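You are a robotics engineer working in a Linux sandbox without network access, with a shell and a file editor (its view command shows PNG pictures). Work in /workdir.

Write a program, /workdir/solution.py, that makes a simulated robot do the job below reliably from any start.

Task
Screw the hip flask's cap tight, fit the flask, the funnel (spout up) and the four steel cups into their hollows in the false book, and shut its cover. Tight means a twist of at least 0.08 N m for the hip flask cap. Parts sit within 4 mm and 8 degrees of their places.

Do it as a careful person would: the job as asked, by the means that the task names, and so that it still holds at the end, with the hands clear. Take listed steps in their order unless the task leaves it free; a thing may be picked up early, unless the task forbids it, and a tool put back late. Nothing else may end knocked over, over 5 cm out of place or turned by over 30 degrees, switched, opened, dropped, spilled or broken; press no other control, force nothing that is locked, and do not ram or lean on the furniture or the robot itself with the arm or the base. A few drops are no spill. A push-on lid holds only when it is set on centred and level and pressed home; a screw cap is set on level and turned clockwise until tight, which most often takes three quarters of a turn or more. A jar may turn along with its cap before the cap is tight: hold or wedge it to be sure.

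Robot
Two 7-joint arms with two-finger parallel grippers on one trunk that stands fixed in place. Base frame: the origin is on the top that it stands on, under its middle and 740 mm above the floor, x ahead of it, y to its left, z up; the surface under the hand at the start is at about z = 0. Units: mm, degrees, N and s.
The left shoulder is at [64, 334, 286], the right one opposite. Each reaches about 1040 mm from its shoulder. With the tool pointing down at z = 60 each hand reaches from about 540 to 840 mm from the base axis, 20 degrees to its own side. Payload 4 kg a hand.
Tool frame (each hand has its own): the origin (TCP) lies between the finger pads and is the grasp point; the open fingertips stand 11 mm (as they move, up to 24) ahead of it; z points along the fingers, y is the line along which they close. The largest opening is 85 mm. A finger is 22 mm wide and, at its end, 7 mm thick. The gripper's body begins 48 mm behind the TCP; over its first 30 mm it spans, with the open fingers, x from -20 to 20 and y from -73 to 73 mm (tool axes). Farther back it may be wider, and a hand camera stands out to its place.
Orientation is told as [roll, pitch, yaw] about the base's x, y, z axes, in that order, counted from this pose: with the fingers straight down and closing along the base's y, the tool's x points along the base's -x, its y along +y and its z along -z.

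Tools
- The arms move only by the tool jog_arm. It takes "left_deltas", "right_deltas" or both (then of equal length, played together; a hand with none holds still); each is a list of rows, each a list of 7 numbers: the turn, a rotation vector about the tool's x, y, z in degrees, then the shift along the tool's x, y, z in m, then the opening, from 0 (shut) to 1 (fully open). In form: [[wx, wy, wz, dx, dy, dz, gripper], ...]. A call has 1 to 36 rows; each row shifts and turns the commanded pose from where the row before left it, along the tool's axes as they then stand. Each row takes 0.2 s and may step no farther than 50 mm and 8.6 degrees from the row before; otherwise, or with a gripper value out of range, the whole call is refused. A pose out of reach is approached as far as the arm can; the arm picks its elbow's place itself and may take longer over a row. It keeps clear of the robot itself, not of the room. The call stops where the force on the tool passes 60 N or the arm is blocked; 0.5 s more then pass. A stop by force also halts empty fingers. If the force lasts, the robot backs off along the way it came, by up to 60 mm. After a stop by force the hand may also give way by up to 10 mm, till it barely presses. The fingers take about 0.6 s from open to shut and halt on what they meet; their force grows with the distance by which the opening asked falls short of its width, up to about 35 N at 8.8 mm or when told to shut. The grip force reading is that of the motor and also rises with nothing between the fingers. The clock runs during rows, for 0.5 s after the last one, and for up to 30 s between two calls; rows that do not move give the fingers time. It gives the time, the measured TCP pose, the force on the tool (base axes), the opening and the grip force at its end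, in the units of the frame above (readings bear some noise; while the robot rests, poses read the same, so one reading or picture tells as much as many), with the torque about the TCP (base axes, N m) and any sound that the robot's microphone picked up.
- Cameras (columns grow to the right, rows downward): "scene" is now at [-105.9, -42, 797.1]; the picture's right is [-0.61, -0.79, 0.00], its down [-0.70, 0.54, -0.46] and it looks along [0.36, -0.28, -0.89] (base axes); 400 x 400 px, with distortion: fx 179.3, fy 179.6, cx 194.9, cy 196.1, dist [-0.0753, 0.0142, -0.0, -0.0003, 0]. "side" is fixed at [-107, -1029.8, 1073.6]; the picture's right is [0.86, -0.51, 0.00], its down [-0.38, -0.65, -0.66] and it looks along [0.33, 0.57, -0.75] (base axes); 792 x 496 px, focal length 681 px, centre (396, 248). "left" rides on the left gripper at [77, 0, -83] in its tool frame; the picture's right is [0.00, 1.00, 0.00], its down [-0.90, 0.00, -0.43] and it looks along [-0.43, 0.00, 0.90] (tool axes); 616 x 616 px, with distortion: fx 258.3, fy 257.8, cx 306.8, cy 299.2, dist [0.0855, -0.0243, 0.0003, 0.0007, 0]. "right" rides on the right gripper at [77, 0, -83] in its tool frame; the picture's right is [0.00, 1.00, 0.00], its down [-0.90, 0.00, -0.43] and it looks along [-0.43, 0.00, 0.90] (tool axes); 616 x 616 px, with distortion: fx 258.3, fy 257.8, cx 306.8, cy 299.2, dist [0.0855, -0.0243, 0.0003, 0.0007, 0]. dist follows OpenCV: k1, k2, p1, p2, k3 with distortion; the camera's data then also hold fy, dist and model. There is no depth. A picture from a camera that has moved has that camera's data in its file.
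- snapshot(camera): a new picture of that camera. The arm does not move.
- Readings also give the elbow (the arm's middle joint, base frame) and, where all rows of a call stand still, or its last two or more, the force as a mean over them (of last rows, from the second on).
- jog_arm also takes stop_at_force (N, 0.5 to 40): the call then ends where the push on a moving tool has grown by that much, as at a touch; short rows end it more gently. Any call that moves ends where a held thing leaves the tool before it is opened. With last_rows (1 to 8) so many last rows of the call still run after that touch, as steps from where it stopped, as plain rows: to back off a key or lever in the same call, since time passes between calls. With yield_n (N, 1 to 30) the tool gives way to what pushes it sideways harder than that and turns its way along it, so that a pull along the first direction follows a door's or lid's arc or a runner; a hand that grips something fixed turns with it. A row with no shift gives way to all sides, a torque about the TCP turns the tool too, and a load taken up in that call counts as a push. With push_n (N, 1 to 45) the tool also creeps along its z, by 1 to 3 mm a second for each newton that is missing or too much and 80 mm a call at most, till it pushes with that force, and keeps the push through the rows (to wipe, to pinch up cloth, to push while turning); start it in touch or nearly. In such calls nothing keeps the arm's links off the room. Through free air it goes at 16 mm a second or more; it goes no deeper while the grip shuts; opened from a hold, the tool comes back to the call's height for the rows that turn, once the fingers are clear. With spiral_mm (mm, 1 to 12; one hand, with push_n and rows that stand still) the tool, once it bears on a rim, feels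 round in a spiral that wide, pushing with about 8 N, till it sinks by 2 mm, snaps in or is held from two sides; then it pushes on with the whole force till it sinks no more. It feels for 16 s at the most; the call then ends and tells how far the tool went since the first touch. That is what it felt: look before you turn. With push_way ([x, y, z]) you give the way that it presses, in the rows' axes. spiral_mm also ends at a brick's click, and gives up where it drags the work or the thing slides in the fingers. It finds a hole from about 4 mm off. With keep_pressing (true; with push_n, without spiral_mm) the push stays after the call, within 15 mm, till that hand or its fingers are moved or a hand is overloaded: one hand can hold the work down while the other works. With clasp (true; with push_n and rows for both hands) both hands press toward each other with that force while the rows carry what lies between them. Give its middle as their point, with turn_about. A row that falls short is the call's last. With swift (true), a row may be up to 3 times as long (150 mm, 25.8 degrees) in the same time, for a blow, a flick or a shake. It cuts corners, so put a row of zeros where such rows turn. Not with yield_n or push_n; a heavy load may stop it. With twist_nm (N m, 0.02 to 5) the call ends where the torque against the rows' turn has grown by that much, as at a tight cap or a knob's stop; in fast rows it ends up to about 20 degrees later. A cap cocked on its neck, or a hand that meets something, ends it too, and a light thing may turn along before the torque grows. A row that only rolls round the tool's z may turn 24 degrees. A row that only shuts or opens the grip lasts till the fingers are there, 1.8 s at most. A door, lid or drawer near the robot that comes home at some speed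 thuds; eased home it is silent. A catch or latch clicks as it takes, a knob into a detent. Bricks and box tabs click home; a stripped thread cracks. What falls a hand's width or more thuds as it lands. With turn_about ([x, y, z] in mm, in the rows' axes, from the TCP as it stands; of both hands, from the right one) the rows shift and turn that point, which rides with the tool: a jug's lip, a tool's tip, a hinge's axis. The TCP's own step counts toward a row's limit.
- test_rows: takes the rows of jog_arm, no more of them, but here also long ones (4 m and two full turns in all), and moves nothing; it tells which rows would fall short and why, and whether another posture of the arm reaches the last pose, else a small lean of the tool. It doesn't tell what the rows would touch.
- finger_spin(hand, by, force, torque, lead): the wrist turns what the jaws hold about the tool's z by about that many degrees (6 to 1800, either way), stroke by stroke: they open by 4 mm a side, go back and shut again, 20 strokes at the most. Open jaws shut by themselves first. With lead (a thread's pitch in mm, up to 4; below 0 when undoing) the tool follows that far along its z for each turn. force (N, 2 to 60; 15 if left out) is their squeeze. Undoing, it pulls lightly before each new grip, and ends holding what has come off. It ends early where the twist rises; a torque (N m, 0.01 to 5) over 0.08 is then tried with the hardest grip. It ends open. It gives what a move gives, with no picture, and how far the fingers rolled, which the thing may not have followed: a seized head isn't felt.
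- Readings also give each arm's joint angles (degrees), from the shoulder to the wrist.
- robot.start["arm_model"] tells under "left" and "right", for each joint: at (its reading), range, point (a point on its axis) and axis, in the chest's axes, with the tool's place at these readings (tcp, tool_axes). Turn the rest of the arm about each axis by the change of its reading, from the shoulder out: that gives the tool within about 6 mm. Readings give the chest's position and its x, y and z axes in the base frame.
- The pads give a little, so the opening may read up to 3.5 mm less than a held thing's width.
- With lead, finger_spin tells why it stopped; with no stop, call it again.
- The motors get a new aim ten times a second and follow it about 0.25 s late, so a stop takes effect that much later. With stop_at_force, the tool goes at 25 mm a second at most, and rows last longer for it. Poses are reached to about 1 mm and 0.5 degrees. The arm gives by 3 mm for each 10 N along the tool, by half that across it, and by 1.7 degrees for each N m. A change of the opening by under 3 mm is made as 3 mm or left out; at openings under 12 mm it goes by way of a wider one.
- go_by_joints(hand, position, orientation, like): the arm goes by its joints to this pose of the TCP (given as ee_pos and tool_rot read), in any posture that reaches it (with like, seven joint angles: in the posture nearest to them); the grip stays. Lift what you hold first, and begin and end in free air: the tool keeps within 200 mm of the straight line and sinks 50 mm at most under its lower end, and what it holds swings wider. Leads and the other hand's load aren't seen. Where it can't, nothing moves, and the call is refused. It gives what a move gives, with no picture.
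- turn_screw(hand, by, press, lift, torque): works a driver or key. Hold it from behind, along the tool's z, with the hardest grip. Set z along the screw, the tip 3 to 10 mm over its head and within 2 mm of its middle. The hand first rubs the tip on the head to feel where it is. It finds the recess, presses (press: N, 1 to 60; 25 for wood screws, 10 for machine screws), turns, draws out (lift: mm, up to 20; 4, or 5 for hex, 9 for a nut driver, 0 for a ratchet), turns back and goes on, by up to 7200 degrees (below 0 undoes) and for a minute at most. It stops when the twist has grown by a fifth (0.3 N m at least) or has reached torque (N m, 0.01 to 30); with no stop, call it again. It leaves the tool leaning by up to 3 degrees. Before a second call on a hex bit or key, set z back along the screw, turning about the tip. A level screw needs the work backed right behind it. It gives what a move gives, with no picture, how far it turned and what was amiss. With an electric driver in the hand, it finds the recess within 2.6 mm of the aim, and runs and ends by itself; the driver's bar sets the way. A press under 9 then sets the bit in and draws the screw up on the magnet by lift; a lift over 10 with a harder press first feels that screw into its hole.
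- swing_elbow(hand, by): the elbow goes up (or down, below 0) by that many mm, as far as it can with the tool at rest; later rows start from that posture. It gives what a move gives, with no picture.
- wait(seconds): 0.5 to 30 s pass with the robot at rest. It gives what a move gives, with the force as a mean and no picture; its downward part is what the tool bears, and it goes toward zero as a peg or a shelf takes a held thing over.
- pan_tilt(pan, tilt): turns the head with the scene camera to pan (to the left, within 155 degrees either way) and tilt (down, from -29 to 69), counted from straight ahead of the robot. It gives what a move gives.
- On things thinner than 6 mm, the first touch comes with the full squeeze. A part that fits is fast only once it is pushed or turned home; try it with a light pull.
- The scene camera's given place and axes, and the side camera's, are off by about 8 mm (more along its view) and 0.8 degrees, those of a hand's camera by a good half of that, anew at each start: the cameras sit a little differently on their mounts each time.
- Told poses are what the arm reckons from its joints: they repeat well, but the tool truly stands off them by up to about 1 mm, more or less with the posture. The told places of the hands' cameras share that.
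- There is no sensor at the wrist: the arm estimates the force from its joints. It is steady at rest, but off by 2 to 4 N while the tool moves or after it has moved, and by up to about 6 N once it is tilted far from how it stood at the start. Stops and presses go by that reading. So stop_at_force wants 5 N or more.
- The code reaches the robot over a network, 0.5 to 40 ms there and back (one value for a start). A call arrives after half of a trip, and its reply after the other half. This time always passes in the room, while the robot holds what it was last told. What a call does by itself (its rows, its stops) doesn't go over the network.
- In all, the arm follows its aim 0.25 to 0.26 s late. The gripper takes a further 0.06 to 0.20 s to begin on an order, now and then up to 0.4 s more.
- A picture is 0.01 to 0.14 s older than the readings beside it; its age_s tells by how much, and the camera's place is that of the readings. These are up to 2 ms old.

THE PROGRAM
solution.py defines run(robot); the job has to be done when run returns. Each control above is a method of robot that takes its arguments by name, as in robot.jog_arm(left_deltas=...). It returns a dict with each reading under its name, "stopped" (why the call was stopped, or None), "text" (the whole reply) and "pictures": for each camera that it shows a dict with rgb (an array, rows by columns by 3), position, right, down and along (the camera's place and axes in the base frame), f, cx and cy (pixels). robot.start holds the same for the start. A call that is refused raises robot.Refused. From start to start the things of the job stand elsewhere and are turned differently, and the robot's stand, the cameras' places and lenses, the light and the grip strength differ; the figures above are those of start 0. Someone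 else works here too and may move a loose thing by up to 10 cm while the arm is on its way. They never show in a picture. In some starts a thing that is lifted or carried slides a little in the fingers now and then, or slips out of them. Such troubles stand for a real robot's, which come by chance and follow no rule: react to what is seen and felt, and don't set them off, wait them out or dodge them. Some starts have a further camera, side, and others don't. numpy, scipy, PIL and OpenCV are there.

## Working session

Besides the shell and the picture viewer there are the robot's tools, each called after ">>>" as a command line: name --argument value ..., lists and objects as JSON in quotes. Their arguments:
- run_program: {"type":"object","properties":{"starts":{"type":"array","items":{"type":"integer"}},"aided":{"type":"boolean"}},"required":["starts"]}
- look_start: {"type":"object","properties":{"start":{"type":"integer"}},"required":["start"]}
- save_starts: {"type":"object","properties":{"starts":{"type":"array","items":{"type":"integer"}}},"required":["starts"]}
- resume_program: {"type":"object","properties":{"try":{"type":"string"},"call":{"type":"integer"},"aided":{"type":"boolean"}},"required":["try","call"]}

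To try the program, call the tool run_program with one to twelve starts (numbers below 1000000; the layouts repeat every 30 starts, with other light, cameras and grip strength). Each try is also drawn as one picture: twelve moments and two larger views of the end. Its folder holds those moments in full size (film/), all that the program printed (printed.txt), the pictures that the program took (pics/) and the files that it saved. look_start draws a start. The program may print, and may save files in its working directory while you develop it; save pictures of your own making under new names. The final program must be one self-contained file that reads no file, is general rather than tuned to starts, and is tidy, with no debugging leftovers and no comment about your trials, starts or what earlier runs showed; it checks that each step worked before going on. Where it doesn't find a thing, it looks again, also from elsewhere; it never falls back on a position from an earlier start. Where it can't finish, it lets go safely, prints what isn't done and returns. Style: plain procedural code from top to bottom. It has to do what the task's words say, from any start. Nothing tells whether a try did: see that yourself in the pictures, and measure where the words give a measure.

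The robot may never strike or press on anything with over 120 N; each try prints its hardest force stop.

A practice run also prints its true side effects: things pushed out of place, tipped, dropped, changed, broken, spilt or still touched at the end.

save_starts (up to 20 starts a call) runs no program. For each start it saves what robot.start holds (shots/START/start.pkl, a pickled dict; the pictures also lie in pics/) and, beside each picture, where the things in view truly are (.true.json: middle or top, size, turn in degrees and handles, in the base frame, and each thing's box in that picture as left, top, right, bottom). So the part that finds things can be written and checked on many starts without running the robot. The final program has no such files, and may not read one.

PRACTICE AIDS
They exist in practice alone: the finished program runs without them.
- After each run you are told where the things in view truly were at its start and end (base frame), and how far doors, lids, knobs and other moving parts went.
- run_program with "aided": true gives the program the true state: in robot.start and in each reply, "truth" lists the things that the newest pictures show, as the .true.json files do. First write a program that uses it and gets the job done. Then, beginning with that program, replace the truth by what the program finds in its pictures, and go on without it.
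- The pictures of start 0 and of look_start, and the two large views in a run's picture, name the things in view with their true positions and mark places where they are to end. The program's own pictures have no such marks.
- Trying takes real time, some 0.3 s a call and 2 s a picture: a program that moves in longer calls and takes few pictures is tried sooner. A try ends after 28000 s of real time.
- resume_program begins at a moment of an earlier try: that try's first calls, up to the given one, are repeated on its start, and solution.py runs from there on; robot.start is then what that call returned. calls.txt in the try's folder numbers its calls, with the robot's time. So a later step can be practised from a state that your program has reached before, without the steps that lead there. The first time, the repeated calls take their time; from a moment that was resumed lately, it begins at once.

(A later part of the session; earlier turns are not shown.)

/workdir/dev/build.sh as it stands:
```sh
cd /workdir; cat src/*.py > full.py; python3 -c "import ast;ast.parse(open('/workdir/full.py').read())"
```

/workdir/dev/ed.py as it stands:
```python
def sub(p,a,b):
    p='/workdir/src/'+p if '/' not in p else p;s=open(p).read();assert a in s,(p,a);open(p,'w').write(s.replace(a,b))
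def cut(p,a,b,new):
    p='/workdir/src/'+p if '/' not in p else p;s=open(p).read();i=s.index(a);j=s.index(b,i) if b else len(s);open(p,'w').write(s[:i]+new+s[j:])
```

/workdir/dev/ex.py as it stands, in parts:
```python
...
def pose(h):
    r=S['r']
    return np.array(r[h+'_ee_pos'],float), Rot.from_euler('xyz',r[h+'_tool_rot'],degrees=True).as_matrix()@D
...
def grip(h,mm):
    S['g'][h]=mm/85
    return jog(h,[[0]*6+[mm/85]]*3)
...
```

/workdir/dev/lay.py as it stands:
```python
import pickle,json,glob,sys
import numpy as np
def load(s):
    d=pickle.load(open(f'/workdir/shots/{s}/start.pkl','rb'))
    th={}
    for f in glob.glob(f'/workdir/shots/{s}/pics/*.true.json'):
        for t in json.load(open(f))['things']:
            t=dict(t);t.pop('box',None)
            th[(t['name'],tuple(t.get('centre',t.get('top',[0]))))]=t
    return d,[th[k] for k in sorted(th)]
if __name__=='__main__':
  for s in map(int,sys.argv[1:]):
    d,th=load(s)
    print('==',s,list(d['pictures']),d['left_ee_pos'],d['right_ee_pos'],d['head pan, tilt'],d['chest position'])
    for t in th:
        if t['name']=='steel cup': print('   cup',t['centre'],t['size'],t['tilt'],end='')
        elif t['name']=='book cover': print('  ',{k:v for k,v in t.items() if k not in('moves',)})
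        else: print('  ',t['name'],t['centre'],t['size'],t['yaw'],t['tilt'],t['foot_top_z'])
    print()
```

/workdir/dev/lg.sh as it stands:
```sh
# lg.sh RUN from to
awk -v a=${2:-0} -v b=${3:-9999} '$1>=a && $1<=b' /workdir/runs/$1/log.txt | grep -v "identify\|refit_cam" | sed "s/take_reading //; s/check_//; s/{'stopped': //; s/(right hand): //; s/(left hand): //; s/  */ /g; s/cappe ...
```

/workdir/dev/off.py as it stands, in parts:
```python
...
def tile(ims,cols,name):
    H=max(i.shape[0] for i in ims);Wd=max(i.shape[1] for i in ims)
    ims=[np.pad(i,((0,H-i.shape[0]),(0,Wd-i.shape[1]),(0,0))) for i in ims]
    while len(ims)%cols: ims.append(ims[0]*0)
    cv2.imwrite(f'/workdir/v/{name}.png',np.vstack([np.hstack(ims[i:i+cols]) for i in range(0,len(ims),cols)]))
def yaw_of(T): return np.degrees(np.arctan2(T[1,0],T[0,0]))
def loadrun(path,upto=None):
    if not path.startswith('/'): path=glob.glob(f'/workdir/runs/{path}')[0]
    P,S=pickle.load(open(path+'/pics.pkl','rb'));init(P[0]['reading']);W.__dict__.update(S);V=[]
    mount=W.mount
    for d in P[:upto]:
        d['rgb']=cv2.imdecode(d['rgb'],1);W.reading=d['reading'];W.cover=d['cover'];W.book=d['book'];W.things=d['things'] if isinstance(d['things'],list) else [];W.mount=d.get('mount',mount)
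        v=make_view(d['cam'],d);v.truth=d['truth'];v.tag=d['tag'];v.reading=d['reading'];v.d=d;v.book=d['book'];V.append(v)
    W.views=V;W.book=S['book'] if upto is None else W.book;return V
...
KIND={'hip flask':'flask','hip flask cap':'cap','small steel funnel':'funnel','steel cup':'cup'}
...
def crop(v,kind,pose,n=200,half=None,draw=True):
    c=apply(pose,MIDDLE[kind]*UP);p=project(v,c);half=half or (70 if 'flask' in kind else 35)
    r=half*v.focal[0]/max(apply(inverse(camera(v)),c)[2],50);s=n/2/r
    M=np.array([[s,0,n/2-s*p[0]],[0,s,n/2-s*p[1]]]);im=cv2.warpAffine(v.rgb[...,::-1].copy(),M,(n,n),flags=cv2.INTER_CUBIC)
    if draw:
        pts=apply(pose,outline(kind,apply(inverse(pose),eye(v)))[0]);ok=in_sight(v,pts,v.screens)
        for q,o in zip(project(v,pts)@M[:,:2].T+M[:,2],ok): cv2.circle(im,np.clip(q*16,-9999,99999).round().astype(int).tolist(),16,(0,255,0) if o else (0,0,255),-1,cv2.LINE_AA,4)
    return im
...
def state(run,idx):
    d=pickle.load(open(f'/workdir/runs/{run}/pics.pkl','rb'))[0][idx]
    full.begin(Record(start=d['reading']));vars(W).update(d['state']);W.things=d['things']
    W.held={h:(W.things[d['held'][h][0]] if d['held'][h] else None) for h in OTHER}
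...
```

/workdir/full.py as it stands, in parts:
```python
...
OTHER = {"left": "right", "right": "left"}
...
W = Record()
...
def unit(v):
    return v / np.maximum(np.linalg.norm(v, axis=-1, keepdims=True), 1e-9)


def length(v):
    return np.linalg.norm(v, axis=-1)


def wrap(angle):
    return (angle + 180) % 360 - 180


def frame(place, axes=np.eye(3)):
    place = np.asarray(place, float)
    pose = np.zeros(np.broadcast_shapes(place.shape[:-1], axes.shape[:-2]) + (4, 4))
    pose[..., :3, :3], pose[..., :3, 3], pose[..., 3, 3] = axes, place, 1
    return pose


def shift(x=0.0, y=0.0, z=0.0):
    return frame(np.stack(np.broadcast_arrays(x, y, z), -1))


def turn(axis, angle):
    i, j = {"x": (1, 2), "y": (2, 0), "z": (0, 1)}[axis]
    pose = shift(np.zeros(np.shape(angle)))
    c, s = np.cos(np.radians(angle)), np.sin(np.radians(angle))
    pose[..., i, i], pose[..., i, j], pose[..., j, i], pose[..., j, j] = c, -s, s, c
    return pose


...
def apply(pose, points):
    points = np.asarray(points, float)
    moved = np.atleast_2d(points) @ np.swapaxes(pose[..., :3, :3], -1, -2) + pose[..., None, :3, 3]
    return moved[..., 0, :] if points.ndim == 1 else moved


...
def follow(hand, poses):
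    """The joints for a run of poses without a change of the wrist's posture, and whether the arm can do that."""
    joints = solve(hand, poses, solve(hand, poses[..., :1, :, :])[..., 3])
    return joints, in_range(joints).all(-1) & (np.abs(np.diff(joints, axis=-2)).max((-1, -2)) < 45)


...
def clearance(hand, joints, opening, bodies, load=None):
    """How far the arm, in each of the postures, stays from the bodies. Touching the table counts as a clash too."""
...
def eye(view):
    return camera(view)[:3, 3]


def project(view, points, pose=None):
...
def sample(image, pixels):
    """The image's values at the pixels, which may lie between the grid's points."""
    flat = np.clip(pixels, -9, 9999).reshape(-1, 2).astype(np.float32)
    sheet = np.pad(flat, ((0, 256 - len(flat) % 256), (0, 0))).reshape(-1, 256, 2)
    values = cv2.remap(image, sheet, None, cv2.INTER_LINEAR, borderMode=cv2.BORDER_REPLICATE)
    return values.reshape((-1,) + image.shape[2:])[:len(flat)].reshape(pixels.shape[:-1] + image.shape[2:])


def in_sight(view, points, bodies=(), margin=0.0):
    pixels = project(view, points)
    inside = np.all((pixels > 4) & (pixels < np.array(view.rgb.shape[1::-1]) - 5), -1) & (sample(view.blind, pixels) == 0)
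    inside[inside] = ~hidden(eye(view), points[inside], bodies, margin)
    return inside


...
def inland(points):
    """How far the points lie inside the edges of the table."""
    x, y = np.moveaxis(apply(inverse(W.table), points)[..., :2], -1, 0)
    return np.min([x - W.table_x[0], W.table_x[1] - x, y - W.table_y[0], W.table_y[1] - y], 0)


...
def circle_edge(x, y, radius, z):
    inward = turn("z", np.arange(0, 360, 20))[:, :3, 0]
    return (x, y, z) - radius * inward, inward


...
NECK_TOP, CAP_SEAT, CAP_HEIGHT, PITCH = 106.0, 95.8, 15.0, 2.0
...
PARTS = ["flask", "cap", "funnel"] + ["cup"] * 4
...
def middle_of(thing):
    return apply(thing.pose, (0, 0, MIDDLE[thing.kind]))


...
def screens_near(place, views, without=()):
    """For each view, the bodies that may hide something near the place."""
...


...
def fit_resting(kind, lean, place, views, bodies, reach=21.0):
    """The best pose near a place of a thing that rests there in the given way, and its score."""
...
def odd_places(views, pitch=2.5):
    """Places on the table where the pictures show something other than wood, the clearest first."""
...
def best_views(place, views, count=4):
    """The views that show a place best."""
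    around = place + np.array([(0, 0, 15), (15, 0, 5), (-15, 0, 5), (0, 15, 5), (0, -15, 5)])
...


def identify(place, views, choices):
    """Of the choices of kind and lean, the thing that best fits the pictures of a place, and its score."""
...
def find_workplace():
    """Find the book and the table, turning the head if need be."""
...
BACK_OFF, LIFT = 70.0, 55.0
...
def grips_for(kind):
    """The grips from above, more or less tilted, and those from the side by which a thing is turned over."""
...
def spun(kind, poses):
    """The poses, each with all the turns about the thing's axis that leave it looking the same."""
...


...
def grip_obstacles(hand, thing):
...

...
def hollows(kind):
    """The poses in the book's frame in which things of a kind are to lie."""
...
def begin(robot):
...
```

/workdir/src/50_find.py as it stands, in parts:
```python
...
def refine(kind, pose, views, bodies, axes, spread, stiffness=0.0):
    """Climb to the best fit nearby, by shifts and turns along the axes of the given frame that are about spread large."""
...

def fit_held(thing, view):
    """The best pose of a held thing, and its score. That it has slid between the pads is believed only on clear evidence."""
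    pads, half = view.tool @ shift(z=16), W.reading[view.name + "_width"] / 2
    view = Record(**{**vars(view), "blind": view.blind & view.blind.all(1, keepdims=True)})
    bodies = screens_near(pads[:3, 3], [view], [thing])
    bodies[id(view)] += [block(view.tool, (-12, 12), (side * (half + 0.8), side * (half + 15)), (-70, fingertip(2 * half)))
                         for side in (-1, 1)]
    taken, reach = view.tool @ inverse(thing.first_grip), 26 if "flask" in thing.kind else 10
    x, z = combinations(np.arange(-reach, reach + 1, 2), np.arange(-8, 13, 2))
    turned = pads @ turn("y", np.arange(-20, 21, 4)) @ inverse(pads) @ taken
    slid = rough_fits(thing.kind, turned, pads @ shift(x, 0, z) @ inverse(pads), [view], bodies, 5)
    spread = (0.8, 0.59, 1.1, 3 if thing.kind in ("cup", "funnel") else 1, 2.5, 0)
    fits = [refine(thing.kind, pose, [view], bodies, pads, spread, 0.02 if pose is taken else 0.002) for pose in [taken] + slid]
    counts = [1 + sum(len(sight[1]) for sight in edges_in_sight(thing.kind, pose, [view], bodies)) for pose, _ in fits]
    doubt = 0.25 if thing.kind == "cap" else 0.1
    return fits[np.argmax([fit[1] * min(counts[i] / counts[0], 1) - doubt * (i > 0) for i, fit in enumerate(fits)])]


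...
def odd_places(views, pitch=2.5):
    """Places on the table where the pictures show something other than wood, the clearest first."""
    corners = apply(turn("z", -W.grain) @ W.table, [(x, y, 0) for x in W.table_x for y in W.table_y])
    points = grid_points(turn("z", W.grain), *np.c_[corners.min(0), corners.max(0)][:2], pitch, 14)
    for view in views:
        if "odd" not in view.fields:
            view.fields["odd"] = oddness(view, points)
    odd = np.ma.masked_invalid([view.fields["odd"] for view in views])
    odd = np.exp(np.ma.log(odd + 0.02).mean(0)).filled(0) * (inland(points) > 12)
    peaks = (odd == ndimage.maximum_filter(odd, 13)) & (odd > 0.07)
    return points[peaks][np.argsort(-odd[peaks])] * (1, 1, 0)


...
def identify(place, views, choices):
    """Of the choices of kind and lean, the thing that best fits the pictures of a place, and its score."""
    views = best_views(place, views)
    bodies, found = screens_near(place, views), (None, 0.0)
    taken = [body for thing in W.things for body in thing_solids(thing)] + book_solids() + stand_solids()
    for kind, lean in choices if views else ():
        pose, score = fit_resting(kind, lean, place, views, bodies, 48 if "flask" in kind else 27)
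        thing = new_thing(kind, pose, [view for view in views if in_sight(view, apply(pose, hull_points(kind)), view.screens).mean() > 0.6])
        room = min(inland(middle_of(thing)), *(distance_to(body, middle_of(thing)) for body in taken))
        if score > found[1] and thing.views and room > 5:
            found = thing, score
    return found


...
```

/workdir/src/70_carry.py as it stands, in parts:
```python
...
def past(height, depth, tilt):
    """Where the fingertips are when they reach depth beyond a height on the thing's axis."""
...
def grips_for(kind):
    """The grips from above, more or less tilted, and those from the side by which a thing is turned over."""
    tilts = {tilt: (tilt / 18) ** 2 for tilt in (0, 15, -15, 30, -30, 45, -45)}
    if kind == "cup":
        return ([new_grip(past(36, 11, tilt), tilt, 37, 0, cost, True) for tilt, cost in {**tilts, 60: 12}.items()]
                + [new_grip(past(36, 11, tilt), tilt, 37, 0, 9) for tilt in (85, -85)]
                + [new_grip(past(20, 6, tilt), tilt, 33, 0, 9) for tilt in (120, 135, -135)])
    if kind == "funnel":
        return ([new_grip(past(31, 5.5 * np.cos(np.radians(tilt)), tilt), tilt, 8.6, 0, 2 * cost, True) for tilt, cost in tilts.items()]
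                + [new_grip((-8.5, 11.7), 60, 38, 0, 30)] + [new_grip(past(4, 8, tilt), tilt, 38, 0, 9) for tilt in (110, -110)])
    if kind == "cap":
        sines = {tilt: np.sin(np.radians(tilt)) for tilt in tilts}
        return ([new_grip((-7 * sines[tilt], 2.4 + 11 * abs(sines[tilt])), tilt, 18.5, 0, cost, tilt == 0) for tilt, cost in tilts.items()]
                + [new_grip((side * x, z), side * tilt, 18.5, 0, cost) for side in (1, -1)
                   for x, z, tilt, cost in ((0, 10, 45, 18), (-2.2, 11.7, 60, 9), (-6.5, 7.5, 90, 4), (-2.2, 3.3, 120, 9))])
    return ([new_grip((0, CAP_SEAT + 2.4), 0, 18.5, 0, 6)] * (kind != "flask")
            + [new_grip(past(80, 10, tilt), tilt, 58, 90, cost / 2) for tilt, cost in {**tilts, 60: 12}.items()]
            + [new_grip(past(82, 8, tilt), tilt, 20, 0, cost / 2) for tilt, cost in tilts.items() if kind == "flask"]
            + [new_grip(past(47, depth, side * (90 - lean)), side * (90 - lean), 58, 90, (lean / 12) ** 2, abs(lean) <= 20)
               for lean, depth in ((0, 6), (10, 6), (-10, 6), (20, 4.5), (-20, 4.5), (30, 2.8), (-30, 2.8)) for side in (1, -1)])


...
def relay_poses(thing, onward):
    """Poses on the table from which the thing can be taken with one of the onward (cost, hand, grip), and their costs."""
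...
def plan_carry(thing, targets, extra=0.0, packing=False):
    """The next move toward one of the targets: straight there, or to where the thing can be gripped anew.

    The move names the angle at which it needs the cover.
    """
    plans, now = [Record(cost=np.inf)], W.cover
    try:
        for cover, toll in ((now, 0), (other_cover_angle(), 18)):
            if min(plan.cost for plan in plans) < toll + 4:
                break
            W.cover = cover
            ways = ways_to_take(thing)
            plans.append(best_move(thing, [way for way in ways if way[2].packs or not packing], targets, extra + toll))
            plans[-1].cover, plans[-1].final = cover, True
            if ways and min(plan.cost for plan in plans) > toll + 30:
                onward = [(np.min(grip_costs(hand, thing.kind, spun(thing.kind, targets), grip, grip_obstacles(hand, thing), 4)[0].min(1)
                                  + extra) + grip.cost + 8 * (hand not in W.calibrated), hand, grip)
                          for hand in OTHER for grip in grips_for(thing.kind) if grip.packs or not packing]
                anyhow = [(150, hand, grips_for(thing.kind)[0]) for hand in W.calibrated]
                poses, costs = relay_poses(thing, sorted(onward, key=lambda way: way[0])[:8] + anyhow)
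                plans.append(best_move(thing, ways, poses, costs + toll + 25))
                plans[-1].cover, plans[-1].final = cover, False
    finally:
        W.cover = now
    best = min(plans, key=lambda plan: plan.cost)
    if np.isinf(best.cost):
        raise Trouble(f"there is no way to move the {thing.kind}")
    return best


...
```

```bash
cd /workdir/dev && sh lg.sh 029_start0 0 500 150 | head -70; cat > /tmp/a.py <<'E'
import sys; sys.path.insert(0,'/workdir/dev')
from off import *
from lay import load
state('029_start0',42)
print(W.book[:3,3],yaw_of(W.book),W.cover, W.table_x,W.table_y,yaw_of(W.table))
d,th=load(0);print([ (t['centre'],t['yaw']) for t in th if t['name']=='false book'])
fl=[t for t in W.things if 'flask' in t.kind][0]
T=W.book@np.array(hollows('capped flask'))
for hand in OTHER:
  bodies=grip_obstacles(hand,fl)
  for g in grips_for('capped flask'):
    if not g.packs: continue
    tools=(spun('capped flask',T)@g.pose).reshape(-1,4,4)
    for t in tools:
      if t[2,2]>-.05: continue
      path=[shift(z=z)@t for z in (LIFT,20)]+[t@shift(z=-z) for z in (0,15,35,BACK_OFF)]
      run,able=follow(hand,np.array(path))
      print(hand,g.tilt,able,run[0],run[2],run[-1],[(n,round(float(clearance(hand,run[2:],62,[b for b in bodies if b.name==n]).min()),1)) for n in set(b.name for b in bodies) if clearance(hand,run[2:],62,[b for b in bodies if b.name==n]).min()<5])
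E
python3 /tmp/a.py
```

```text
0.0 go_by_joints left -> 6.7
6.7 go_by_joints left -> 8.7
35.7 swing_elbow right -> 36.9
56.4 swing_elbow right -> 59.2
102.8 swing_elbow right -> 103.8
108.3 swing_elbow right -> 109.4
123.5 swing_elbow right -> 124.6
136.2 search missing [] pics 21 (179s)
136.2 PLAN flask [ 402 -580 0] right tilt 0 w20 cost 19 cover 91 final True to [ 592 -459 0] 
144.4 swing_elbow right -> 146.0
157.5 cover_angle 92.25 0.75 
157.5 swing_cover None 91.0 (17s)
162.6 resting flask [0.66, 0.55] err[1.7 0.2 0. ] tilt 0/0 
169.0 take right flask tilt 0 w20.1 f30.4 (9s)
170.4 TROUBLE the flask has slipped out of the fingers [0.66, 0.55]
170.4 start_cap TROUBLE the flask has slipped out of the fingers [0.66, 0.55]
170.4 back_off 
177.0 search missing [] pics 26 (9s)
184.1 resting cap [0.71, 0.71] err[-0.3 -1.2 -0.5] tilt 0/0 
188.8 take right cap tilt 0 w18.0 f29.5 (9s)
190.6 held 0.70 w18.0 [-0.4 1. -1. 0. ] err[-0.6 -1. 0.3] tilt 0/0 pic27 
196.1 held 0.70 w18.0 [-0.8 1. -0.7 0.4] err[0.3 0.7 0.4] tilt 0/0 pic28 
199.9 held 0.68 w18.0 [-1.1 1.2 -1.1 0.6] err[0.5 0.9 1. ] tilt 1/0 pic29 
205.3 set_cap_on z99.9 [(53.0, 136.0), (123.0, -169.0)] (35s)
217.2 start_cap [0.17, 0.61] (67s)
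217.2 meeting [ 486 -493 35] tilt -75 w20 (6s)
217.2 SLIDE G [ 0.1 -0.5 53. 0.7] down [ 0. -0. 1.] w 18.0
226.8 held 0.62 w18.0 [-1.1 1.3 0.6 1.1] err[-0.1 -1.9 0.9] tilt 0/0 pic32 
230.2 detour 5 [-30. -17.6 114.4 0. 83.2 90. ] [ -45.8 71.4 66. -116.5 48.8 -38.8] 
230.2 go_by_joints left -> 233.0
233.0 go_by_joints left -> 235.1
235.1 go_by_joints left -> 237.4
237.4 go_by_joints left -> 239.6
239.6 go_by_joints left -> 241.3
241.3 go_by_joints left -> 244.2
295.0 right [486.1, -493.1, 158.8] 'the twist at the wrist rose to the torque asked for', 'fingers rolled': '31.0', 'strokes': '2'} 
302.1 held 0.65 w18.3 [-0.2 0.8 -0.4 0.4] err[-1.2 -0.1 0.3] tilt 1/1 pic33 
302.1 tighten_cap [(86.0, -90.0), (137.0, -34.0)] (137s)
302.1 PLAN G [ 485 -492 33] right tilt 0 w18.5 cost 176 cover 92 final False to [ 558 -353 0] 
302.1 detour NOWAY [ -45.8 71.4 66. -116.5 48.8 -38.8] [120. -17.6 114.4 -0. 83.2 -90. ] 
302.1 detour 3 [ -45.8 71.4 66. -116.5 48.8 -38.8] [-45. -17.6 114.4 -0. 83.2 -90. ] 
302.1 go_by_joints left -> 308.6
308.6 go_by_joints left -> 311.1
311.1 go_by_joints left -> 313.8
316.1 swing_elbow right -> 317.5
317.5 held 0.68 w18.3 [ 0.1 0.8 -0.1 0.6] err[-1. -1.3 0. ] tilt 0/0 pic34 
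320.0 held 0.65 w18.3 [-0.1 0.9 -0.3 0.6] err[-1.4 -1. 0.5] tilt 0/0 pic35 
322.6 right [559.9, -353.6, 122.6] 'row 8 FORCE'} 
326.2 resting G [0.69, 0.69] err[-1. -0.8 0. ] tilt 0/0 
326.2 set_down right [ 558 -353 0] (16s)
326.2 PLAN G [ 558 -352 0] right tilt 0 w58 cost 176 cover 92 final False to [ 594 -318 0] 
330.6 swing_elbow right -> 331.6
331.6 resting G [0.71, 0.7] err[-1.1 -0.3 0. ] tilt 0/0 
336.1 take right G tilt 0 w58.0 f32.5 (8s)
337.6 TROUBLE the G has slipped out of the fingers [0.71, 0.7]
337.6 back_off 
346.2 search missing [] pics 42 (12s)
346.2 PLAN G [ 557 -352 0] right tilt 0 w58 cost 177 cover 92 final False to [ 523 -317 0] 
354.3 resting G [0.71, 0.57] err[-0.8 -0.5 0. ] tilt 0/0 
358.8 take right G tilt 0 w58.0 f33.0 (10s)
360.6 held 0.66 w58.0 [0.9 1. 0.1 0.3] err[-0.4 -0.8 -0.6] tilt 1/0 pic43 
362.0 held 0.60 w58.0 [1. 0.6 0.3 0.6] err[ 0.4 -0.6 0.1] tilt 1/1 pic44 
363.8 held 0.63 w58.0 [ 0.9 1.1 -0. 0.4] err[ 0.6 -1.1 0.4] tilt 1/0 pic45 
366.4 right [522.1, -317.0, 89.9] 'row 8 FORCE'} 
370.0 resting G [0.72, 0.72] err[ 1.1 -0.8 0. ] tilt 0/0 
370.0 set_down right [ 523 -317 0] (13s)
370.0 PLAN G [ 524 -317 0] right tilt 0 w58 cost 176 cover 92 final False to [ 523 -317 0] 
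373.3 resting G [0.72, 0.74] err[ 1. -0.8 0. ] tilt 0/0 
377.9 take right G tilt 0 w58.0 f31.1 (7s)
379.6 held 0.71 w58.0 [-0.6 1.1 -0.4 0.1] err[ 1.1 -0.7 0.6] tilt 1/0 pic48 
[ 253.3 -362.7    0. ] 131.15771471062283 92.25 [-127.2 1072.8] (np.float64(-266.2927351422752), np.float64(424.24896835323375)) -45.75
[([253.0, -363.0, 24.0], 132.0)]
left 90 False [-70.4  81.6   0.    0.   98.4  68.4] [-70.4  80.4  12.6   0.   87.   68.4] [-70.4  80.4   0.    0.   99.6  68.4] [('cover', -9.7), ('book', 1.9)]
left -90 False [ -70.4   81.6    0.    -0.    98.4 -111.6] [ -70.4   80.4   12.6   -0.    87.  -111.6] [ -70.4   80.4    0.    -0.    99.6 -111.6] [('cover', -9.7), ('book', 1.9)]
left 80 False [-74.4  82.2   0.    9.2 102.   66. ] [-74.4  86.3   0.    9.1  97.9  65.4] [-75.2  81.2   0.    9.2 103.1  65.4] [('insert', -1.9), ('book', 2.9)]
left -80 False [ -74.4   82.2    0.     9.2  102.  -114. ] [ -74.4   86.3    0.     9.1   97.9 -114.6] [ -75.2   81.2    0.     9.2  103.1 -114.6] [('insert', -1.9), ('book', 2.9)]
left 100 True [-66.2  70.9  25.3  -9.7  80.9  73.9] [-66.2  73.6  29.3  -9.9  74.3  75.1] [-65.3  69.4  26.3  -9.7  81.6  74.8] [('cover', -9.7), ('book', 0.1)]
left -100 True [ -66.2   70.9   25.3   -9.7   80.9 -106.1] [ -66.2   73.6   29.3   -9.9   74.3 -104.9] [ -65.3   69.4   26.3   -9.7   81.6 -105.2] [('cover', -9.7), ('book', 0.1)]
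left 70 False [-78.1  83.4   0.   18.1 105.9  64.4] [-78.1  87.4   0.   17.8 102.1  63.1] [-79.6  82.7   0.   17.9 107.   63.1] [('insert', -6.8), ('book', 2.3)]
left -70 False [ -78.1   83.4    0.    18.1  105.9 -115.6] [ -78.1   87.4    0.    17.8  102.1 -116.9] [ -79.6   82.7    0.    17.9  107.  -116.9] [('insert', -6.8), ('book', 2.3)]
left 110 True [-61.9  67.7  35.2 -20.3  73.5  82.2] [-61.9  71.1  37.7 -21.1  67.9  84.4] [-59.9  66.   37.  -20.4  74.1  84. ] [('cover', -9.8), ('insert', 4.3), ('book', -1.5)]
left -110 True [-61.9  67.7  35.2 -20.3  73.5 -97.8] [-61.9  71.1  37.7 -21.1  67.9 -95.6] [-59.9  66.   37.  -20.4  74.1 -96. ] [('cover', -9.8), ('insert', 4.3), ('book', -1.5)]
right 90 False [ -6.2  17.9 140.4   0.   21.7 132.6] [ -6.2  29.7 143.5   0.    6.8 132.6] [ -6.2  15.  139.2   0.   25.7 132.6] [('cover', -9.7), ('book', 1.9)]
right -90 False [ -6.2  17.9 140.4   0.   21.7 -47.4] [ -6.2  29.7 143.5   0.    6.8 -47.4] [ -6.2  15.  139.2   0.   25.7 -47.4] [('cover', -9.7), ('book', 1.9)]
right 80 False [-17.5  16.4 146.4  35.9  14.6  86.7] [-17.5  30.5 149.8 122.8  10.2  -1.5] [-20.4  12.7 146.2  28.8  18.5  91.3] [('cover', -9.7), ('book', 0.1)]
right -80 False [-17.5  16.4 146.4  35.9  14.6 -93.3] [-17.5  30.5 149.8 122.8  10.2 178.5] [-20.4  12.7 146.2  28.8  18.5 -88.7] [('cover', -9.7), ('book', 0.1)]
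right 100 True [  2.1  22.  133.8 -11.8  32.5 151.3] [  2.1  32.1 136.3 -18.4  20.3 158.7] [  3.5  20.5 131.2 -10.2  36.6 151. ] [('cover', -9.7), ('book', 0.1)]
right -100 True [  2.1  22.  133.8 -11.8  32.5 -28.7] [  2.1  32.1 136.3 -18.4  20.3 -21.3] [  3.5  20.5 131.2 -10.2  36.6 -29. ] [('cover', -9.7), ('book', 0.1)]
right 70 False [-31.8  18.4 151.3  77.8  19.5  30.9] [-31.8  34.9 154.6 127.7  24.4 -22.3] [-39.   15.  151.3  63.9  22.   38.3] [('cover', -9.8), ('book', -1.5)]
right -70 False [ -31.8   18.4  151.3   77.8   19.5 -149.1] [-31.8  34.9 154.6 127.7  24.4 157.7] [ -39.    15.   151.3   63.9   22.  -141.7] [('cover', -9.8), ('book', -1.5)]
right 110 False [  8.1  27.5 126.7 -15.6  43.8 159.9] [  8.1  36.4 128.6 -19.7  33.6 165.2] [ 10.2  27.5 122.5 -13.7  48.1 159.8] [('cover', -9.8), ('insert', 4.3), ('book', -1.5)]
right -110 True [  8.1  27.5 126.7 -15.6  43.8 -20.1] [  8.1  36.4 128.6 -19.7  33.6 -14.8] [ 10.2  27.5 122.5 -13.7  48.1 -20.2] [('cover', -9.8), ('insert', 4.3), ('book', -1.5)]
```

View /workdir/start0/pics/000_side.png

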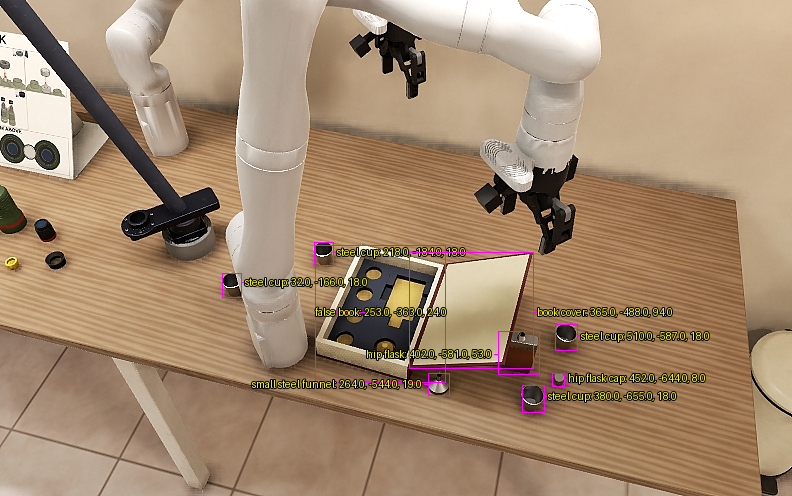

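```bash
cd /workdir/dev && cat > /tmp/e.py <<'E'
import sys; sys.path.insert(0,'/workdir/dev')
from ed import *
sub('70_carry.py','''               for lean, depth in ((0, 6), (10, 6), (-10, 6), (20, 4.5), (-20, 4.5), (30, 2.8), (-30, 2.8)) for side in (1, -1)])''',
'''               for lean in (0, 6, -6, 12, -12, 20, -20, 30, -30) for side in (1, -1)])''')
sub('70_carry.py','past(47, depth, side * (90 - lean))','past(47, max(5 - abs(lean) / 6, 2), side * (90 - lean))')
sub('70_carry.py','''                anyhow = [(150, hand, grips_for(thing.kind)[0]) for hand in W.calibrated]
                poses, costs = relay_poses(thing, sorted(onward, key=lambda way: way[0])[:8] + anyhow)
''','''                onward = sorted(onward, key=lambda way: way[0])[:8]
                if thing.grip is not None or thing.pose[2, 2] < 0.8:
                    onward += [(150 + grip.tilt, hand, grip) for hand in W.calibrated for grip in grips_for(thing.kind) if grip.tilt in (0, 60)]
                poses, costs = relay_poses(thing, onward)
''')
E
python3 /tmp/e.py && sh build.sh; grep identify ../runs/029_start7/log.txt | head -40 | cut -c1-80; sh lg.sh 029_start7 0 300 150 | grep -v "swing_elbow\|go_by" | head -20
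cat > /tmp/a.py <<'E'
import sys; sys.path.insert(0,'/workdir/dev')
from off import *
V=loadrun('029_start7')
for i,v in enumerate(V[:40]):
    p=np.array([141,-508,0.]);around = p + np.array([(0, 0, 15), (15, 0, 5), (-15, 0, 5), (0, 15, 5), (0, -15, 5)])
    print(i,v.tag[-3:-1],v.cover,np.int32(eye(v)),in_sight(v,around,v.screens).sum(),int(length(eye(v)-p)),[t['centre'] for t in v.truth if length(np.array(t['centre'])-p)<120 and t['name'] in KIND])
E
python3 /tmp/a.py
```

```text
55.9 identify [ 123 -265] cup 0 0.75 n4 
55.9 identify [ 737 -602] cup 0 0.69 n4 
55.9 identify [ 550 -752] cap 0 0.44 n4 
55.9 identify [ 442 -628] cup 0 0.72 n4 
55.9 identify [ 441 -738] funnel 0 0.72 n4 
55.9 identify [ 614 -616] flask 90 0.72 n3 (2s)
55.9 identify [ 550 -752] cap 90 0.44 n4 
94.2 identify [ 551 -753] cap 90 0.51 n4 (5s)
192.2 identify [ 387 -563] funnel 116 0.38 n1 
188.1 cover_angle 91.5 0.44 
188.1 swing_cover None 91.0 (25s)
192.2 search missing ['cup'] pics 28 (228s)
216.9 resting cap [0.6, 0.55] err[-0.2 -0.7 0.1] tilt 90/90 
224.2 take right cap tilt 90 w18.3 f34.8 (24s)
225.9 held 0.45 w18.3 [ 0.5 -0.1 0.3 -1.3] err[ 0. 0.2 -0.5] tilt 91/90 pic29 
232.0 held 0.50 w18.3 [ 0.2 -0.2 0.7 -1.3] err[ 0.1 -0.2 -0.9] tilt 90/91 pic30 
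233.7 held 0.43 w18.3 [ 0.3 -0.2 0.6 -2.2] err[-0. 0.3 -0.9] tilt 91/91 pic31 
236.5 right [612.7, -248.5, 27.4] 'row 8 FORCE'} 
240.8 resting cap [0.57, 0.57] err[0.4 0.3 0.1] tilt 90/90 
240.8 set_down right [ 616 -254 9] (18s)
244.2 resting cap [0.56, 0.57] err[0.3 0.3 0.1] tilt 90/90 
249.8 take right cap tilt 60 w18.1 f34.5 (8s)
251.5 held 0.46 w18.1 [ 1. -0.3 0.4 -0.9] err[-0.4 0.1 -1. ] tilt 91/90 pic34 
251.5 SLIDE cap [ 0.6 -0.1 0.3 178.4] down [-0.9 -0. 0.5] w 18.1
258.1 held 0.42 w18.1 [-0.4 -0.1 -0.6 -0.2] err[ 0.1 -0.9 -0.1] tilt 1/179 pic35 
259.8 held 0.42 w18.1 [-0.7 0.1 -0.2 1.1] err[ 0.2 0.1 -0.9] tilt 1/179 pic36 
262.4 right [482.8, -50.2, 24.1] 'row 8 FORCE'} 
266.2 resting cap [0.55, 0.55] err[ 0.5 -0.7 -0.5] tilt 0/180 
266.2 set_down right [470 -36 0] (19s)
0 ['calibrate', 'look_at'] 150.0 [ 428 -555  269] 0 397 [[141.0, -508.0, 18.0]]
1 ['calibrate', 'look_at'] 150.0 [ 666 -517  247] 0 581 [[141.0, -508.0, 18.0]]
2 ['calibrate', 'look_at'] 150.0 [ 579 -341  248] 0 530 [[141.0, -508.0, 18.0]]
3 ['search', 'survey'] 150.0 [408 -66 313] 5 604 [[141.0, -508.0, 18.0]]
4 ['search', 'survey'] 150.0 [183  37 314] 0 630 [[141.0, -508.0, 18.0]]
5 ['search', 'survey'] 150.0 [ 85  56 314] 0 648 [[141.0, -508.0, 18.0]]
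6 ['search', 'survey'] 150.0 [ 226 -229  314] 5 428 [[141.0, -508.0, 18.0]]
7 ['search', 'survey'] 150.0 [ 481 -643  314] 5 482 [[141.0, -508.0, 18.0]]
8 ['search', 'survey'] 150.0 [ 744 -456  313] 0 682 [[141.0, -508.0, 18.0]]
9 ['search', 'survey'] 150.0 [ 753 -276  314] 0 725 [[141.0, -508.0, 18.0]]
10 ['search', 'survey'] 150.0 [ 687 -631  314] 1 642 [[141.0, -508.0, 18.0]]
11 ['search', 'survey'] 150.0 [ 315 -119  314] 0 529 [[141.0, -508.0, 18.0]]
12 ['search', 'survey'] 150.0 [-126 -157  315] 0 541 [[141.0, -508.0, 18.0]]
13 ['close_views', 'look_at'] 150.0 [ 612 -646  269] 0 560 [[141.0, -508.0, 18.0]]
14 ['close_views', 'look_at'] 150.0 [ 503 -910  247] 0 594 [[141.0, -508.0, 18.0]]
15 ['search', 'survey'] 150.0 [ 273 -650  315] 5 370 [[141.0, -508.0, 18.0]]
16 ['search', 'survey'] 150.0 [575 -30 314] 0 718 [[141.0, -508.0, 18.0]]
17 ['search', 'survey'] 150.0 [-16 -88 314] 0 547 [[141.0, -508.0, 18.0]]
18 ['search', 'survey'] 150.0 [-334  -99  314] 0 701 [[141.0, -508.0, 18.0]]
19 ['search', 'survey'] 150.0 [ 639 -427  314] 0 594 [[141.0, -508.0, 18.0]]
20 ['search', 'survey'] 150.0 [ 593 -575  314] 0 554 [[141.0, -508.0, 18.0]]
21 ['search', 'survey'] 150.0 [ 565 -727  314] 0 571 [[141.0, -508.0, 18.0]]
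22 ['search', 'survey'] 150.0 [ 140 -633  314] 5 338 [[141.0, -508.0, 18.0]]
23 ['search', 'survey'] 150.0 [394 141 314] 0 764 [[141.0, -508.0, 18.0]]
24 ['search', 'survey'] 150.0 [288  66 314] 0 671 [[141.0, -508.0, 18.0]]
25 ['check_cover', 'look_at'] 91.0 [ 559 -451  413] 5 590 [[141.0, -508.0, 18.0]]
26 ['search', 'survey'] 91.5 [ 375 -328  314] 5 431 [[141.0, -508.0, 18.0]]
27 ['search', 'survey'] 91.5 [ 332 -170  314] 0 499 [[141.0, -508.0, 18.0]]
28 ['g', 'check_resting'] 91.5 [ 624 -764  181] 0 576 [[141.0, -508.0, 18.0]]
29 ['g', 'check_held'] 91.5 [ 626 -764  166] 0 573 [[141.0, -508.0, 18.0]]
30 ['g', 'check_held'] 91.5 [ 575 -185  169] 0 567 [[141.0, -508.0, 18.0]]
31 ['g', 'check_held'] 91.5 [ 574 -185  132] 0 556 [[141.0, -508.0, 18.0]]
32 ['g', 'check_resting'] 91.5 [ 577 -188  184] 0 570 [[141.0, -508.0, 18.0]]
33 ['g', 'check_resting'] 91.5 [ 523 -116  124] 0 561 [[141.0, -508.0, 18.0]]
34 ['g', 'check_held'] 91.5 [ 542 -145  118] 0 553 [[141.0, -508.0, 18.0]]
35 ['g', 'check_held'] 91.5 [508 -77 185] 0 596 [[141.0, -508.0, 18.0]]
36 ['g', 'check_held'] 91.5 [507 -74 149] 0 587 [[141.0, -508.0, 18.0]]
37 ['g', 'check_resting'] 91.5 [ 548 -116  168] 0 589 [[141.0, -508.0, 18.0]]
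38 ['g', 'check_resting'] 91.5 [ 711 -679  177] 0 621 [[141.0, -508.0, 18.0]]
39 ['g', 'check_held'] 91.5 [ 709 -681  162] 0 615 [[141.0, -508.0, 18.0]]
```

```bash
cd /workdir/dev && cat > /tmp/a.py <<'E'
import sys; sys.path.insert(0,'/workdir/dev')
from off import *
V=loadrun('029_start7',28);W.parts=PARTS
p=np.array([141,-508,0.])
for n in (13,25,28):
    U=[v for v in V[:n] if v.tag[-2]=='survey' or v.tag[-3]=='calibrate']
    P=odd_places(U);print(len(P),[(i,np.int32(q[:2])) for i,q in enumerate(P) if length(q-p)<70])
print([(t.kind,np.int32(t.pose[:2,3])) for t in W.things])
B=best_views(p,U);r=identify(p,U,[('cup',0)]);print(r[1],r[0] and r[0].pose[:3,3])
print(fit_resting('cup',0,p,B,screens_near(p,B),27),inland(p))
tile([crop(v,'cup',frame(p),half=60) for v in B],4,'a')
E
python3 /tmp/a.py
```

```text
40 [(9, array([ 136, -484], dtype=int32)), (11, array([ 162, -514], dtype=int32))]
41 [(12, array([ 137, -486], dtype=int32)), (13, array([ 154, -508], dtype=int32))]
40 [(10, array([ 137, -490], dtype=int32)), (12, array([ 155, -510], dtype=int32))]
[('cup', array([ 118, -255], dtype=int32)), ('cup', array([ 725, -597], dtype=int32)), ('cup', array([ 434, -618], dtype=int32)), ('funnel', array([ 441, -734], dtype=int32)), ('flask', array([ 594, -637], dtype=int32)), ('cap', array([ 543, -754], dtype=int32))]
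0.0 None
(array([[   1. ,    0. ,    0. ,  140.5],
       [   0. ,    1. ,    0. , -508.8],
       [   0. ,    0. ,    1. ,    0. ],
       [   0. ,    0. ,    0. ,    1. ]]), np.float64(0.7196280188691763)) 3.6121958199885853
```

View /workdir/v/a.png

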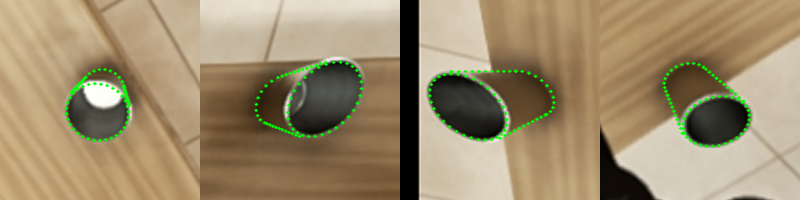

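```bash
cd /workdir/dev && cat > /tmp/a.py <<'E'
import sys; sys.path.insert(0,'/workdir/dev')
from off import *
from lay import load
for s in range(40):
    d,th=load(s);full.begin(Record(start=d));find_workplace()
    print(s,f"{yaw_of(W.table):.1f} g{wrap(2*(W.grain-yaw_of(W.table)))/2:.0f}",np.int32(W.table_x),np.int32(W.table_y),int(np.ptp(W.table_y)),sorted(int(inland(np.array(t['centre'],float))) for t in th if t['name'] in KIND)[:3])
state('029_start7',20);print(yaw_of(W.table),W.table_x,W.table_y)
state('027_start7',20);print(yaw_of(W.table),W.table_x,W.table_y)
E
python3 /tmp/a.py
```

```text
0 -45.8 g-3 [-127 1072] [-266  424] 690 [75, 81, 140]
1 -45.8 g-3 [-188 1011] [-272  436] 708 [45, 87, 100]
2 -44.8 g-4 [-325  874] [-289  397] 686 [71, 132, 177]
3 -45.8 g-3 [-110 1089] [-278  418] 696 [67, 85, 101]
4 -45.8 g-3 [-135 1064] [-272  424] 696 [59, 105, 167]
5 -45.2 g-3 [-216  983] [-280  413] 694 [56, 79, 126]
6 -44.8 g-4 [-110 1120] [-289  415] 704 [93, 99, 160]
7 -44.8 g-4 [-110 1143] [-265  445] 710 [3, 55, 116]
8 -88.3 g-5 [-110 1105] [-89 617] 706 [85, 92, 102]
9 -44.8 g-4 [-196 1003] [-277  427] 704 [50, 68, 125]
10 -45.8 g-3 [-296  903] [-272  424] 696 [48, 85, 118]
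11 -45.8 g-3 [-110 1128] [-284  418] 702 [75, 190, 241]
12 -44.8 g-4 [-110 1101] [-265  433] 698 [85, 105, 168]
13 -44.8 g-4 [-111 1088] [-283  415] 698 [55, 91, 100]
14 44.8 g-4 [-241  958] [-313  373] 686 [130, 135, 156]
15 -89.8 g-4 [-424  775] [-92 620] 712 [73, 76, 101]
16 -44.8 g-4 [-130 1069] [-289  403] 692 [117, 184, 240]
17 -44.8 g-4 [-174 1025] [-289  403] 692 [97, 99, 119]
18 -44.8 g-4 [-151 1048] [-277  439] 716 [52, 88, 88]
19 -44.8 g-4 [-296  903] [-277  415] 692 [53, 79, 124]
20 -44.2 g-5 [-110 1106] [-267  441] 708 [39, 44, 49]
21 -44.8 g-4 [-176 1023] [-277  427] 704 [50, 131, 182]
22 -45.8 g-3 [-181 1018] [-284  406] 690 [74, 103, 142]
23 -44.8 g-4 [-110 1094] [-277  421] 698 [70, 186, 204]
24 -44.8 g-4 [-110 1094] [-283  409] 692 [84, 132, 184]
25 -45.2 g-4 [-134 1065] [-292  401] 694 [58, 97, 173]
26 -44.8 g-4 [-110 1093] [-283  403] 686 [47, 48, 92]
27 -45.2 g-4 [-110 1091] [-274  431] 706 [49, 56, 86]
28 -44.2 g-5 [-208  991] [-273  417] 690 [18, 45, 54]
29 -45.2 g-4 [-110 1095] [-274  419] 694 [41, 57, 62]
30 -43.8 g-5 [-110 1094] [-269  418] 688 [59, 59, 117]
31 -44.8 g-4 [-177 1022] [-277  427] 704 [41, 78, 103]
32 -45.8 g-3 [-303  896] [-290  400] 690 [81, 136, 189]
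33 -45.8 g-3 [-110 1091] [-272  424] 696 [61, 79, 96]
34 -45.8 g-3 [-110 1098] [-296  394] 690 [83, 139, 191]
35 -43.8 g-5 [-155 1044] [-281  418] 700 [43, 63, 113]
36 -45.2 g-3 [-116 1083] [-274  431] 706 [85, 89, 152]
37 -44.2 g-4 [-110 1148] [-279  417] 696 [14, 62, 123]
38 -89.8 g-4 [-110 1104] [-86 620] 706 [94, 106, 110]
39 -44.8 g-4 [-192 1007] [-277  427] 704 [50, 68, 125]
-44.75 [-110.  1143.2] (np.float64(-265.1202904883261), np.float64(445.6020574230423))Traceback (most recent call last):
  File "/tmp/a.py", line 8, in <module>
    state('027_start7',20);print(yaw_of(W.table),W.table_x,W.table_y)
    ~~~~~^^^^^^^^^^^^^^^^^
  File "/workdir/dev/off.py", line 45, in state
    full.begin(Record(start=d['reading']));vars(W).update(d['state']);W.things=d['things']
                                                          ~^^^^^^^^^
KeyError: 'state'
```

```bash
cd /workdir/dev && cat > /tmp/e.py <<'E'
import sys; sys.path.insert(0,'/workdir/dev')
from ed import *
sub('50_find.py','''def fit_held(thing, view):''','''def is_end_for_end(cap, views):
    """Whether the pictures show the cap's mouth, a bright rim round a dark hole, at the end that is taken for its top."""
    votes = 0.0
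    for view, (z, side) in product(views, ((0, -1), (CAP_HEIGHT, 1))):
        rim, hole = (apply(cap.pose, circle_edge(0, 0, radius, z)[0]) for radius in (8.1, 6.0))
        sight = eye(view) - rim.mean(0)
        facing = side * unit(sight) @ cap.pose[:3, 2]
        if facing > 0.3 and in_sight(view, rim, view.screens).all():
            contrast = np.median(sample(view.colour, project(view, rim))[:, 0] - sample(view.colour, project(view, hole))[:, 0])
            votes += side * (contrast - 0.13) * (facing / length(sight)) ** 2
    return votes > 0


def end_for_end(cap):
    return cap.pose @ shift(z=CAP_HEIGHT) @ turn("x", 180)


def fit_held(thing, view):''')
sub('50_find.py','(inland(points) > 12)','(inland(points) > 5)')
sub('50_find.py','''room = min(inland(middle_of(thing)), *(''','''room = min(inland(middle_of(thing)) + 25 * ("flask" not in kind), *(''')
E
python3 /tmp/e.py && sh build.sh
cat > /tmp/a.py <<'E'
import sys; sys.path.insert(0,'/workdir/dev')
from off import *
rows={0:[],1:[]};ims=[]
for run in ('029_start7','027_start7','029_start0','029_start3','029_start14','026_start9'):
  V=loadrun(run);lying=None
  for i,v in enumerate(V):
    W.mount=v.d['mount']
    T=[t for t in v.truth or [] if t['name']=='hip flask cap' and t['centre'][2]<12]
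    if not T: continue
    t=T[0]
    if t['tilt']>60 and t['tilt']<120:
        c=[x for u in V[i:] for x in u.d['things'] if x.kind=='cap' and length(middle_of(x)-t['centre'])<4]
        if not c: continue
        pose=c[0].pose if run=='027_start7' else end_for_end(c[0])
    else:
        pose=frame(t['centre'])@turn('x',t['tilt'])@shift(z=-7.5);pose[2,3]-=t['centre'][2]-7.5
    pose=refine('cap',pose,[v],{id(v):v.screens},frame(pose[:3,3]),(1,1,0,0,0,0))[0]
    for z,side in ((0,-1),(15,1)):
        rim, hole = (apply(pose, circle_edge(0, 0, radius, z)[0]) for radius in (8.1, 6.0))
        sight = eye(v) - rim.mean(0);facing = side * unit(sight) @ pose[:3, 2]
        if facing > 0.3 and in_sight(v, rim, v.screens).all() and length(sight)<400:
            c=np.median(sample(v.colour, project(v, rim))[:, 0] - sample(v.colour, project(v, hole))[:, 0])
            rows[z==0].append((int(length(sight)),round(float(facing),1),round(float(c),2),t['tilt']))
            if t['tilt']>60 and length(sight)<260: ims.append(crop(v,'cap',pose,130,16,False))
for k in rows: print('open' if k else 'closed',sorted(rows[k]))
tile(ims[:16],8,'a')
E
python3 /tmp/a.py
```

```text
closed [(160, 0.9, -0.13, 0), (181, 0.9, -0.17, 0), (181, 0.9, -0.09, 0), (182, 0.9, -0.06, 0), (183, 0.9, -0.12, 0), (190, 0.8, 0.01, 90), (199, 1.0, -0.16, 0), (216, 1.0, -0.12, 0), (241, 0.9, -0.17, 0), (248, 0.9, -0.16, 0), (264, 0.8, -0.07, 0), (279, 1.0, -0.17, 0), (281, 0.9, -0.19, 0), (282, 0.9, -0.04, 0), (284, 0.9, -0.15, 0), (286, 0.4, 0.15, 90), (287, 1.0, -0.15, 0), (292, 1.0, -0.17, 0), (300, 0.8, -0.13, 0), (303, 1.0, -0.16, 0), (304, 1.0, -0.16, 0), (314, 0.8, -0.16, 0), (315, 0.8, -0.13, 0), (316, 0.8, -0.04, 0), (318, 0.9, -0.16, 0), (335, 0.8, -0.19, 0), (336, 0.9, -0.16, 0), (367, 0.8, -0.16,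 0), (396, 0.8, -0.16, 0)]
open [(181, 0.9, 0.44, 180), (181, 0.9, 0.46, 180), (182, 0.9, 0.46, 180), (182, 0.9, 0.82, 180), (183, 0.9, 0.46, 180), (183, 0.9, 0.56, 180), (183, 0.9, 0.83, 180), (184, 0.4, 0.21, 90), (185, 0.3, 0.19, 90), (190, 0.8, 0.66, 90), (190, 0.8, 0.78, 180), (285, 0.4, 0.26, 90), (336, 0.3, 0.25, 90), (354, 0.3, 0.22, 90)]
```

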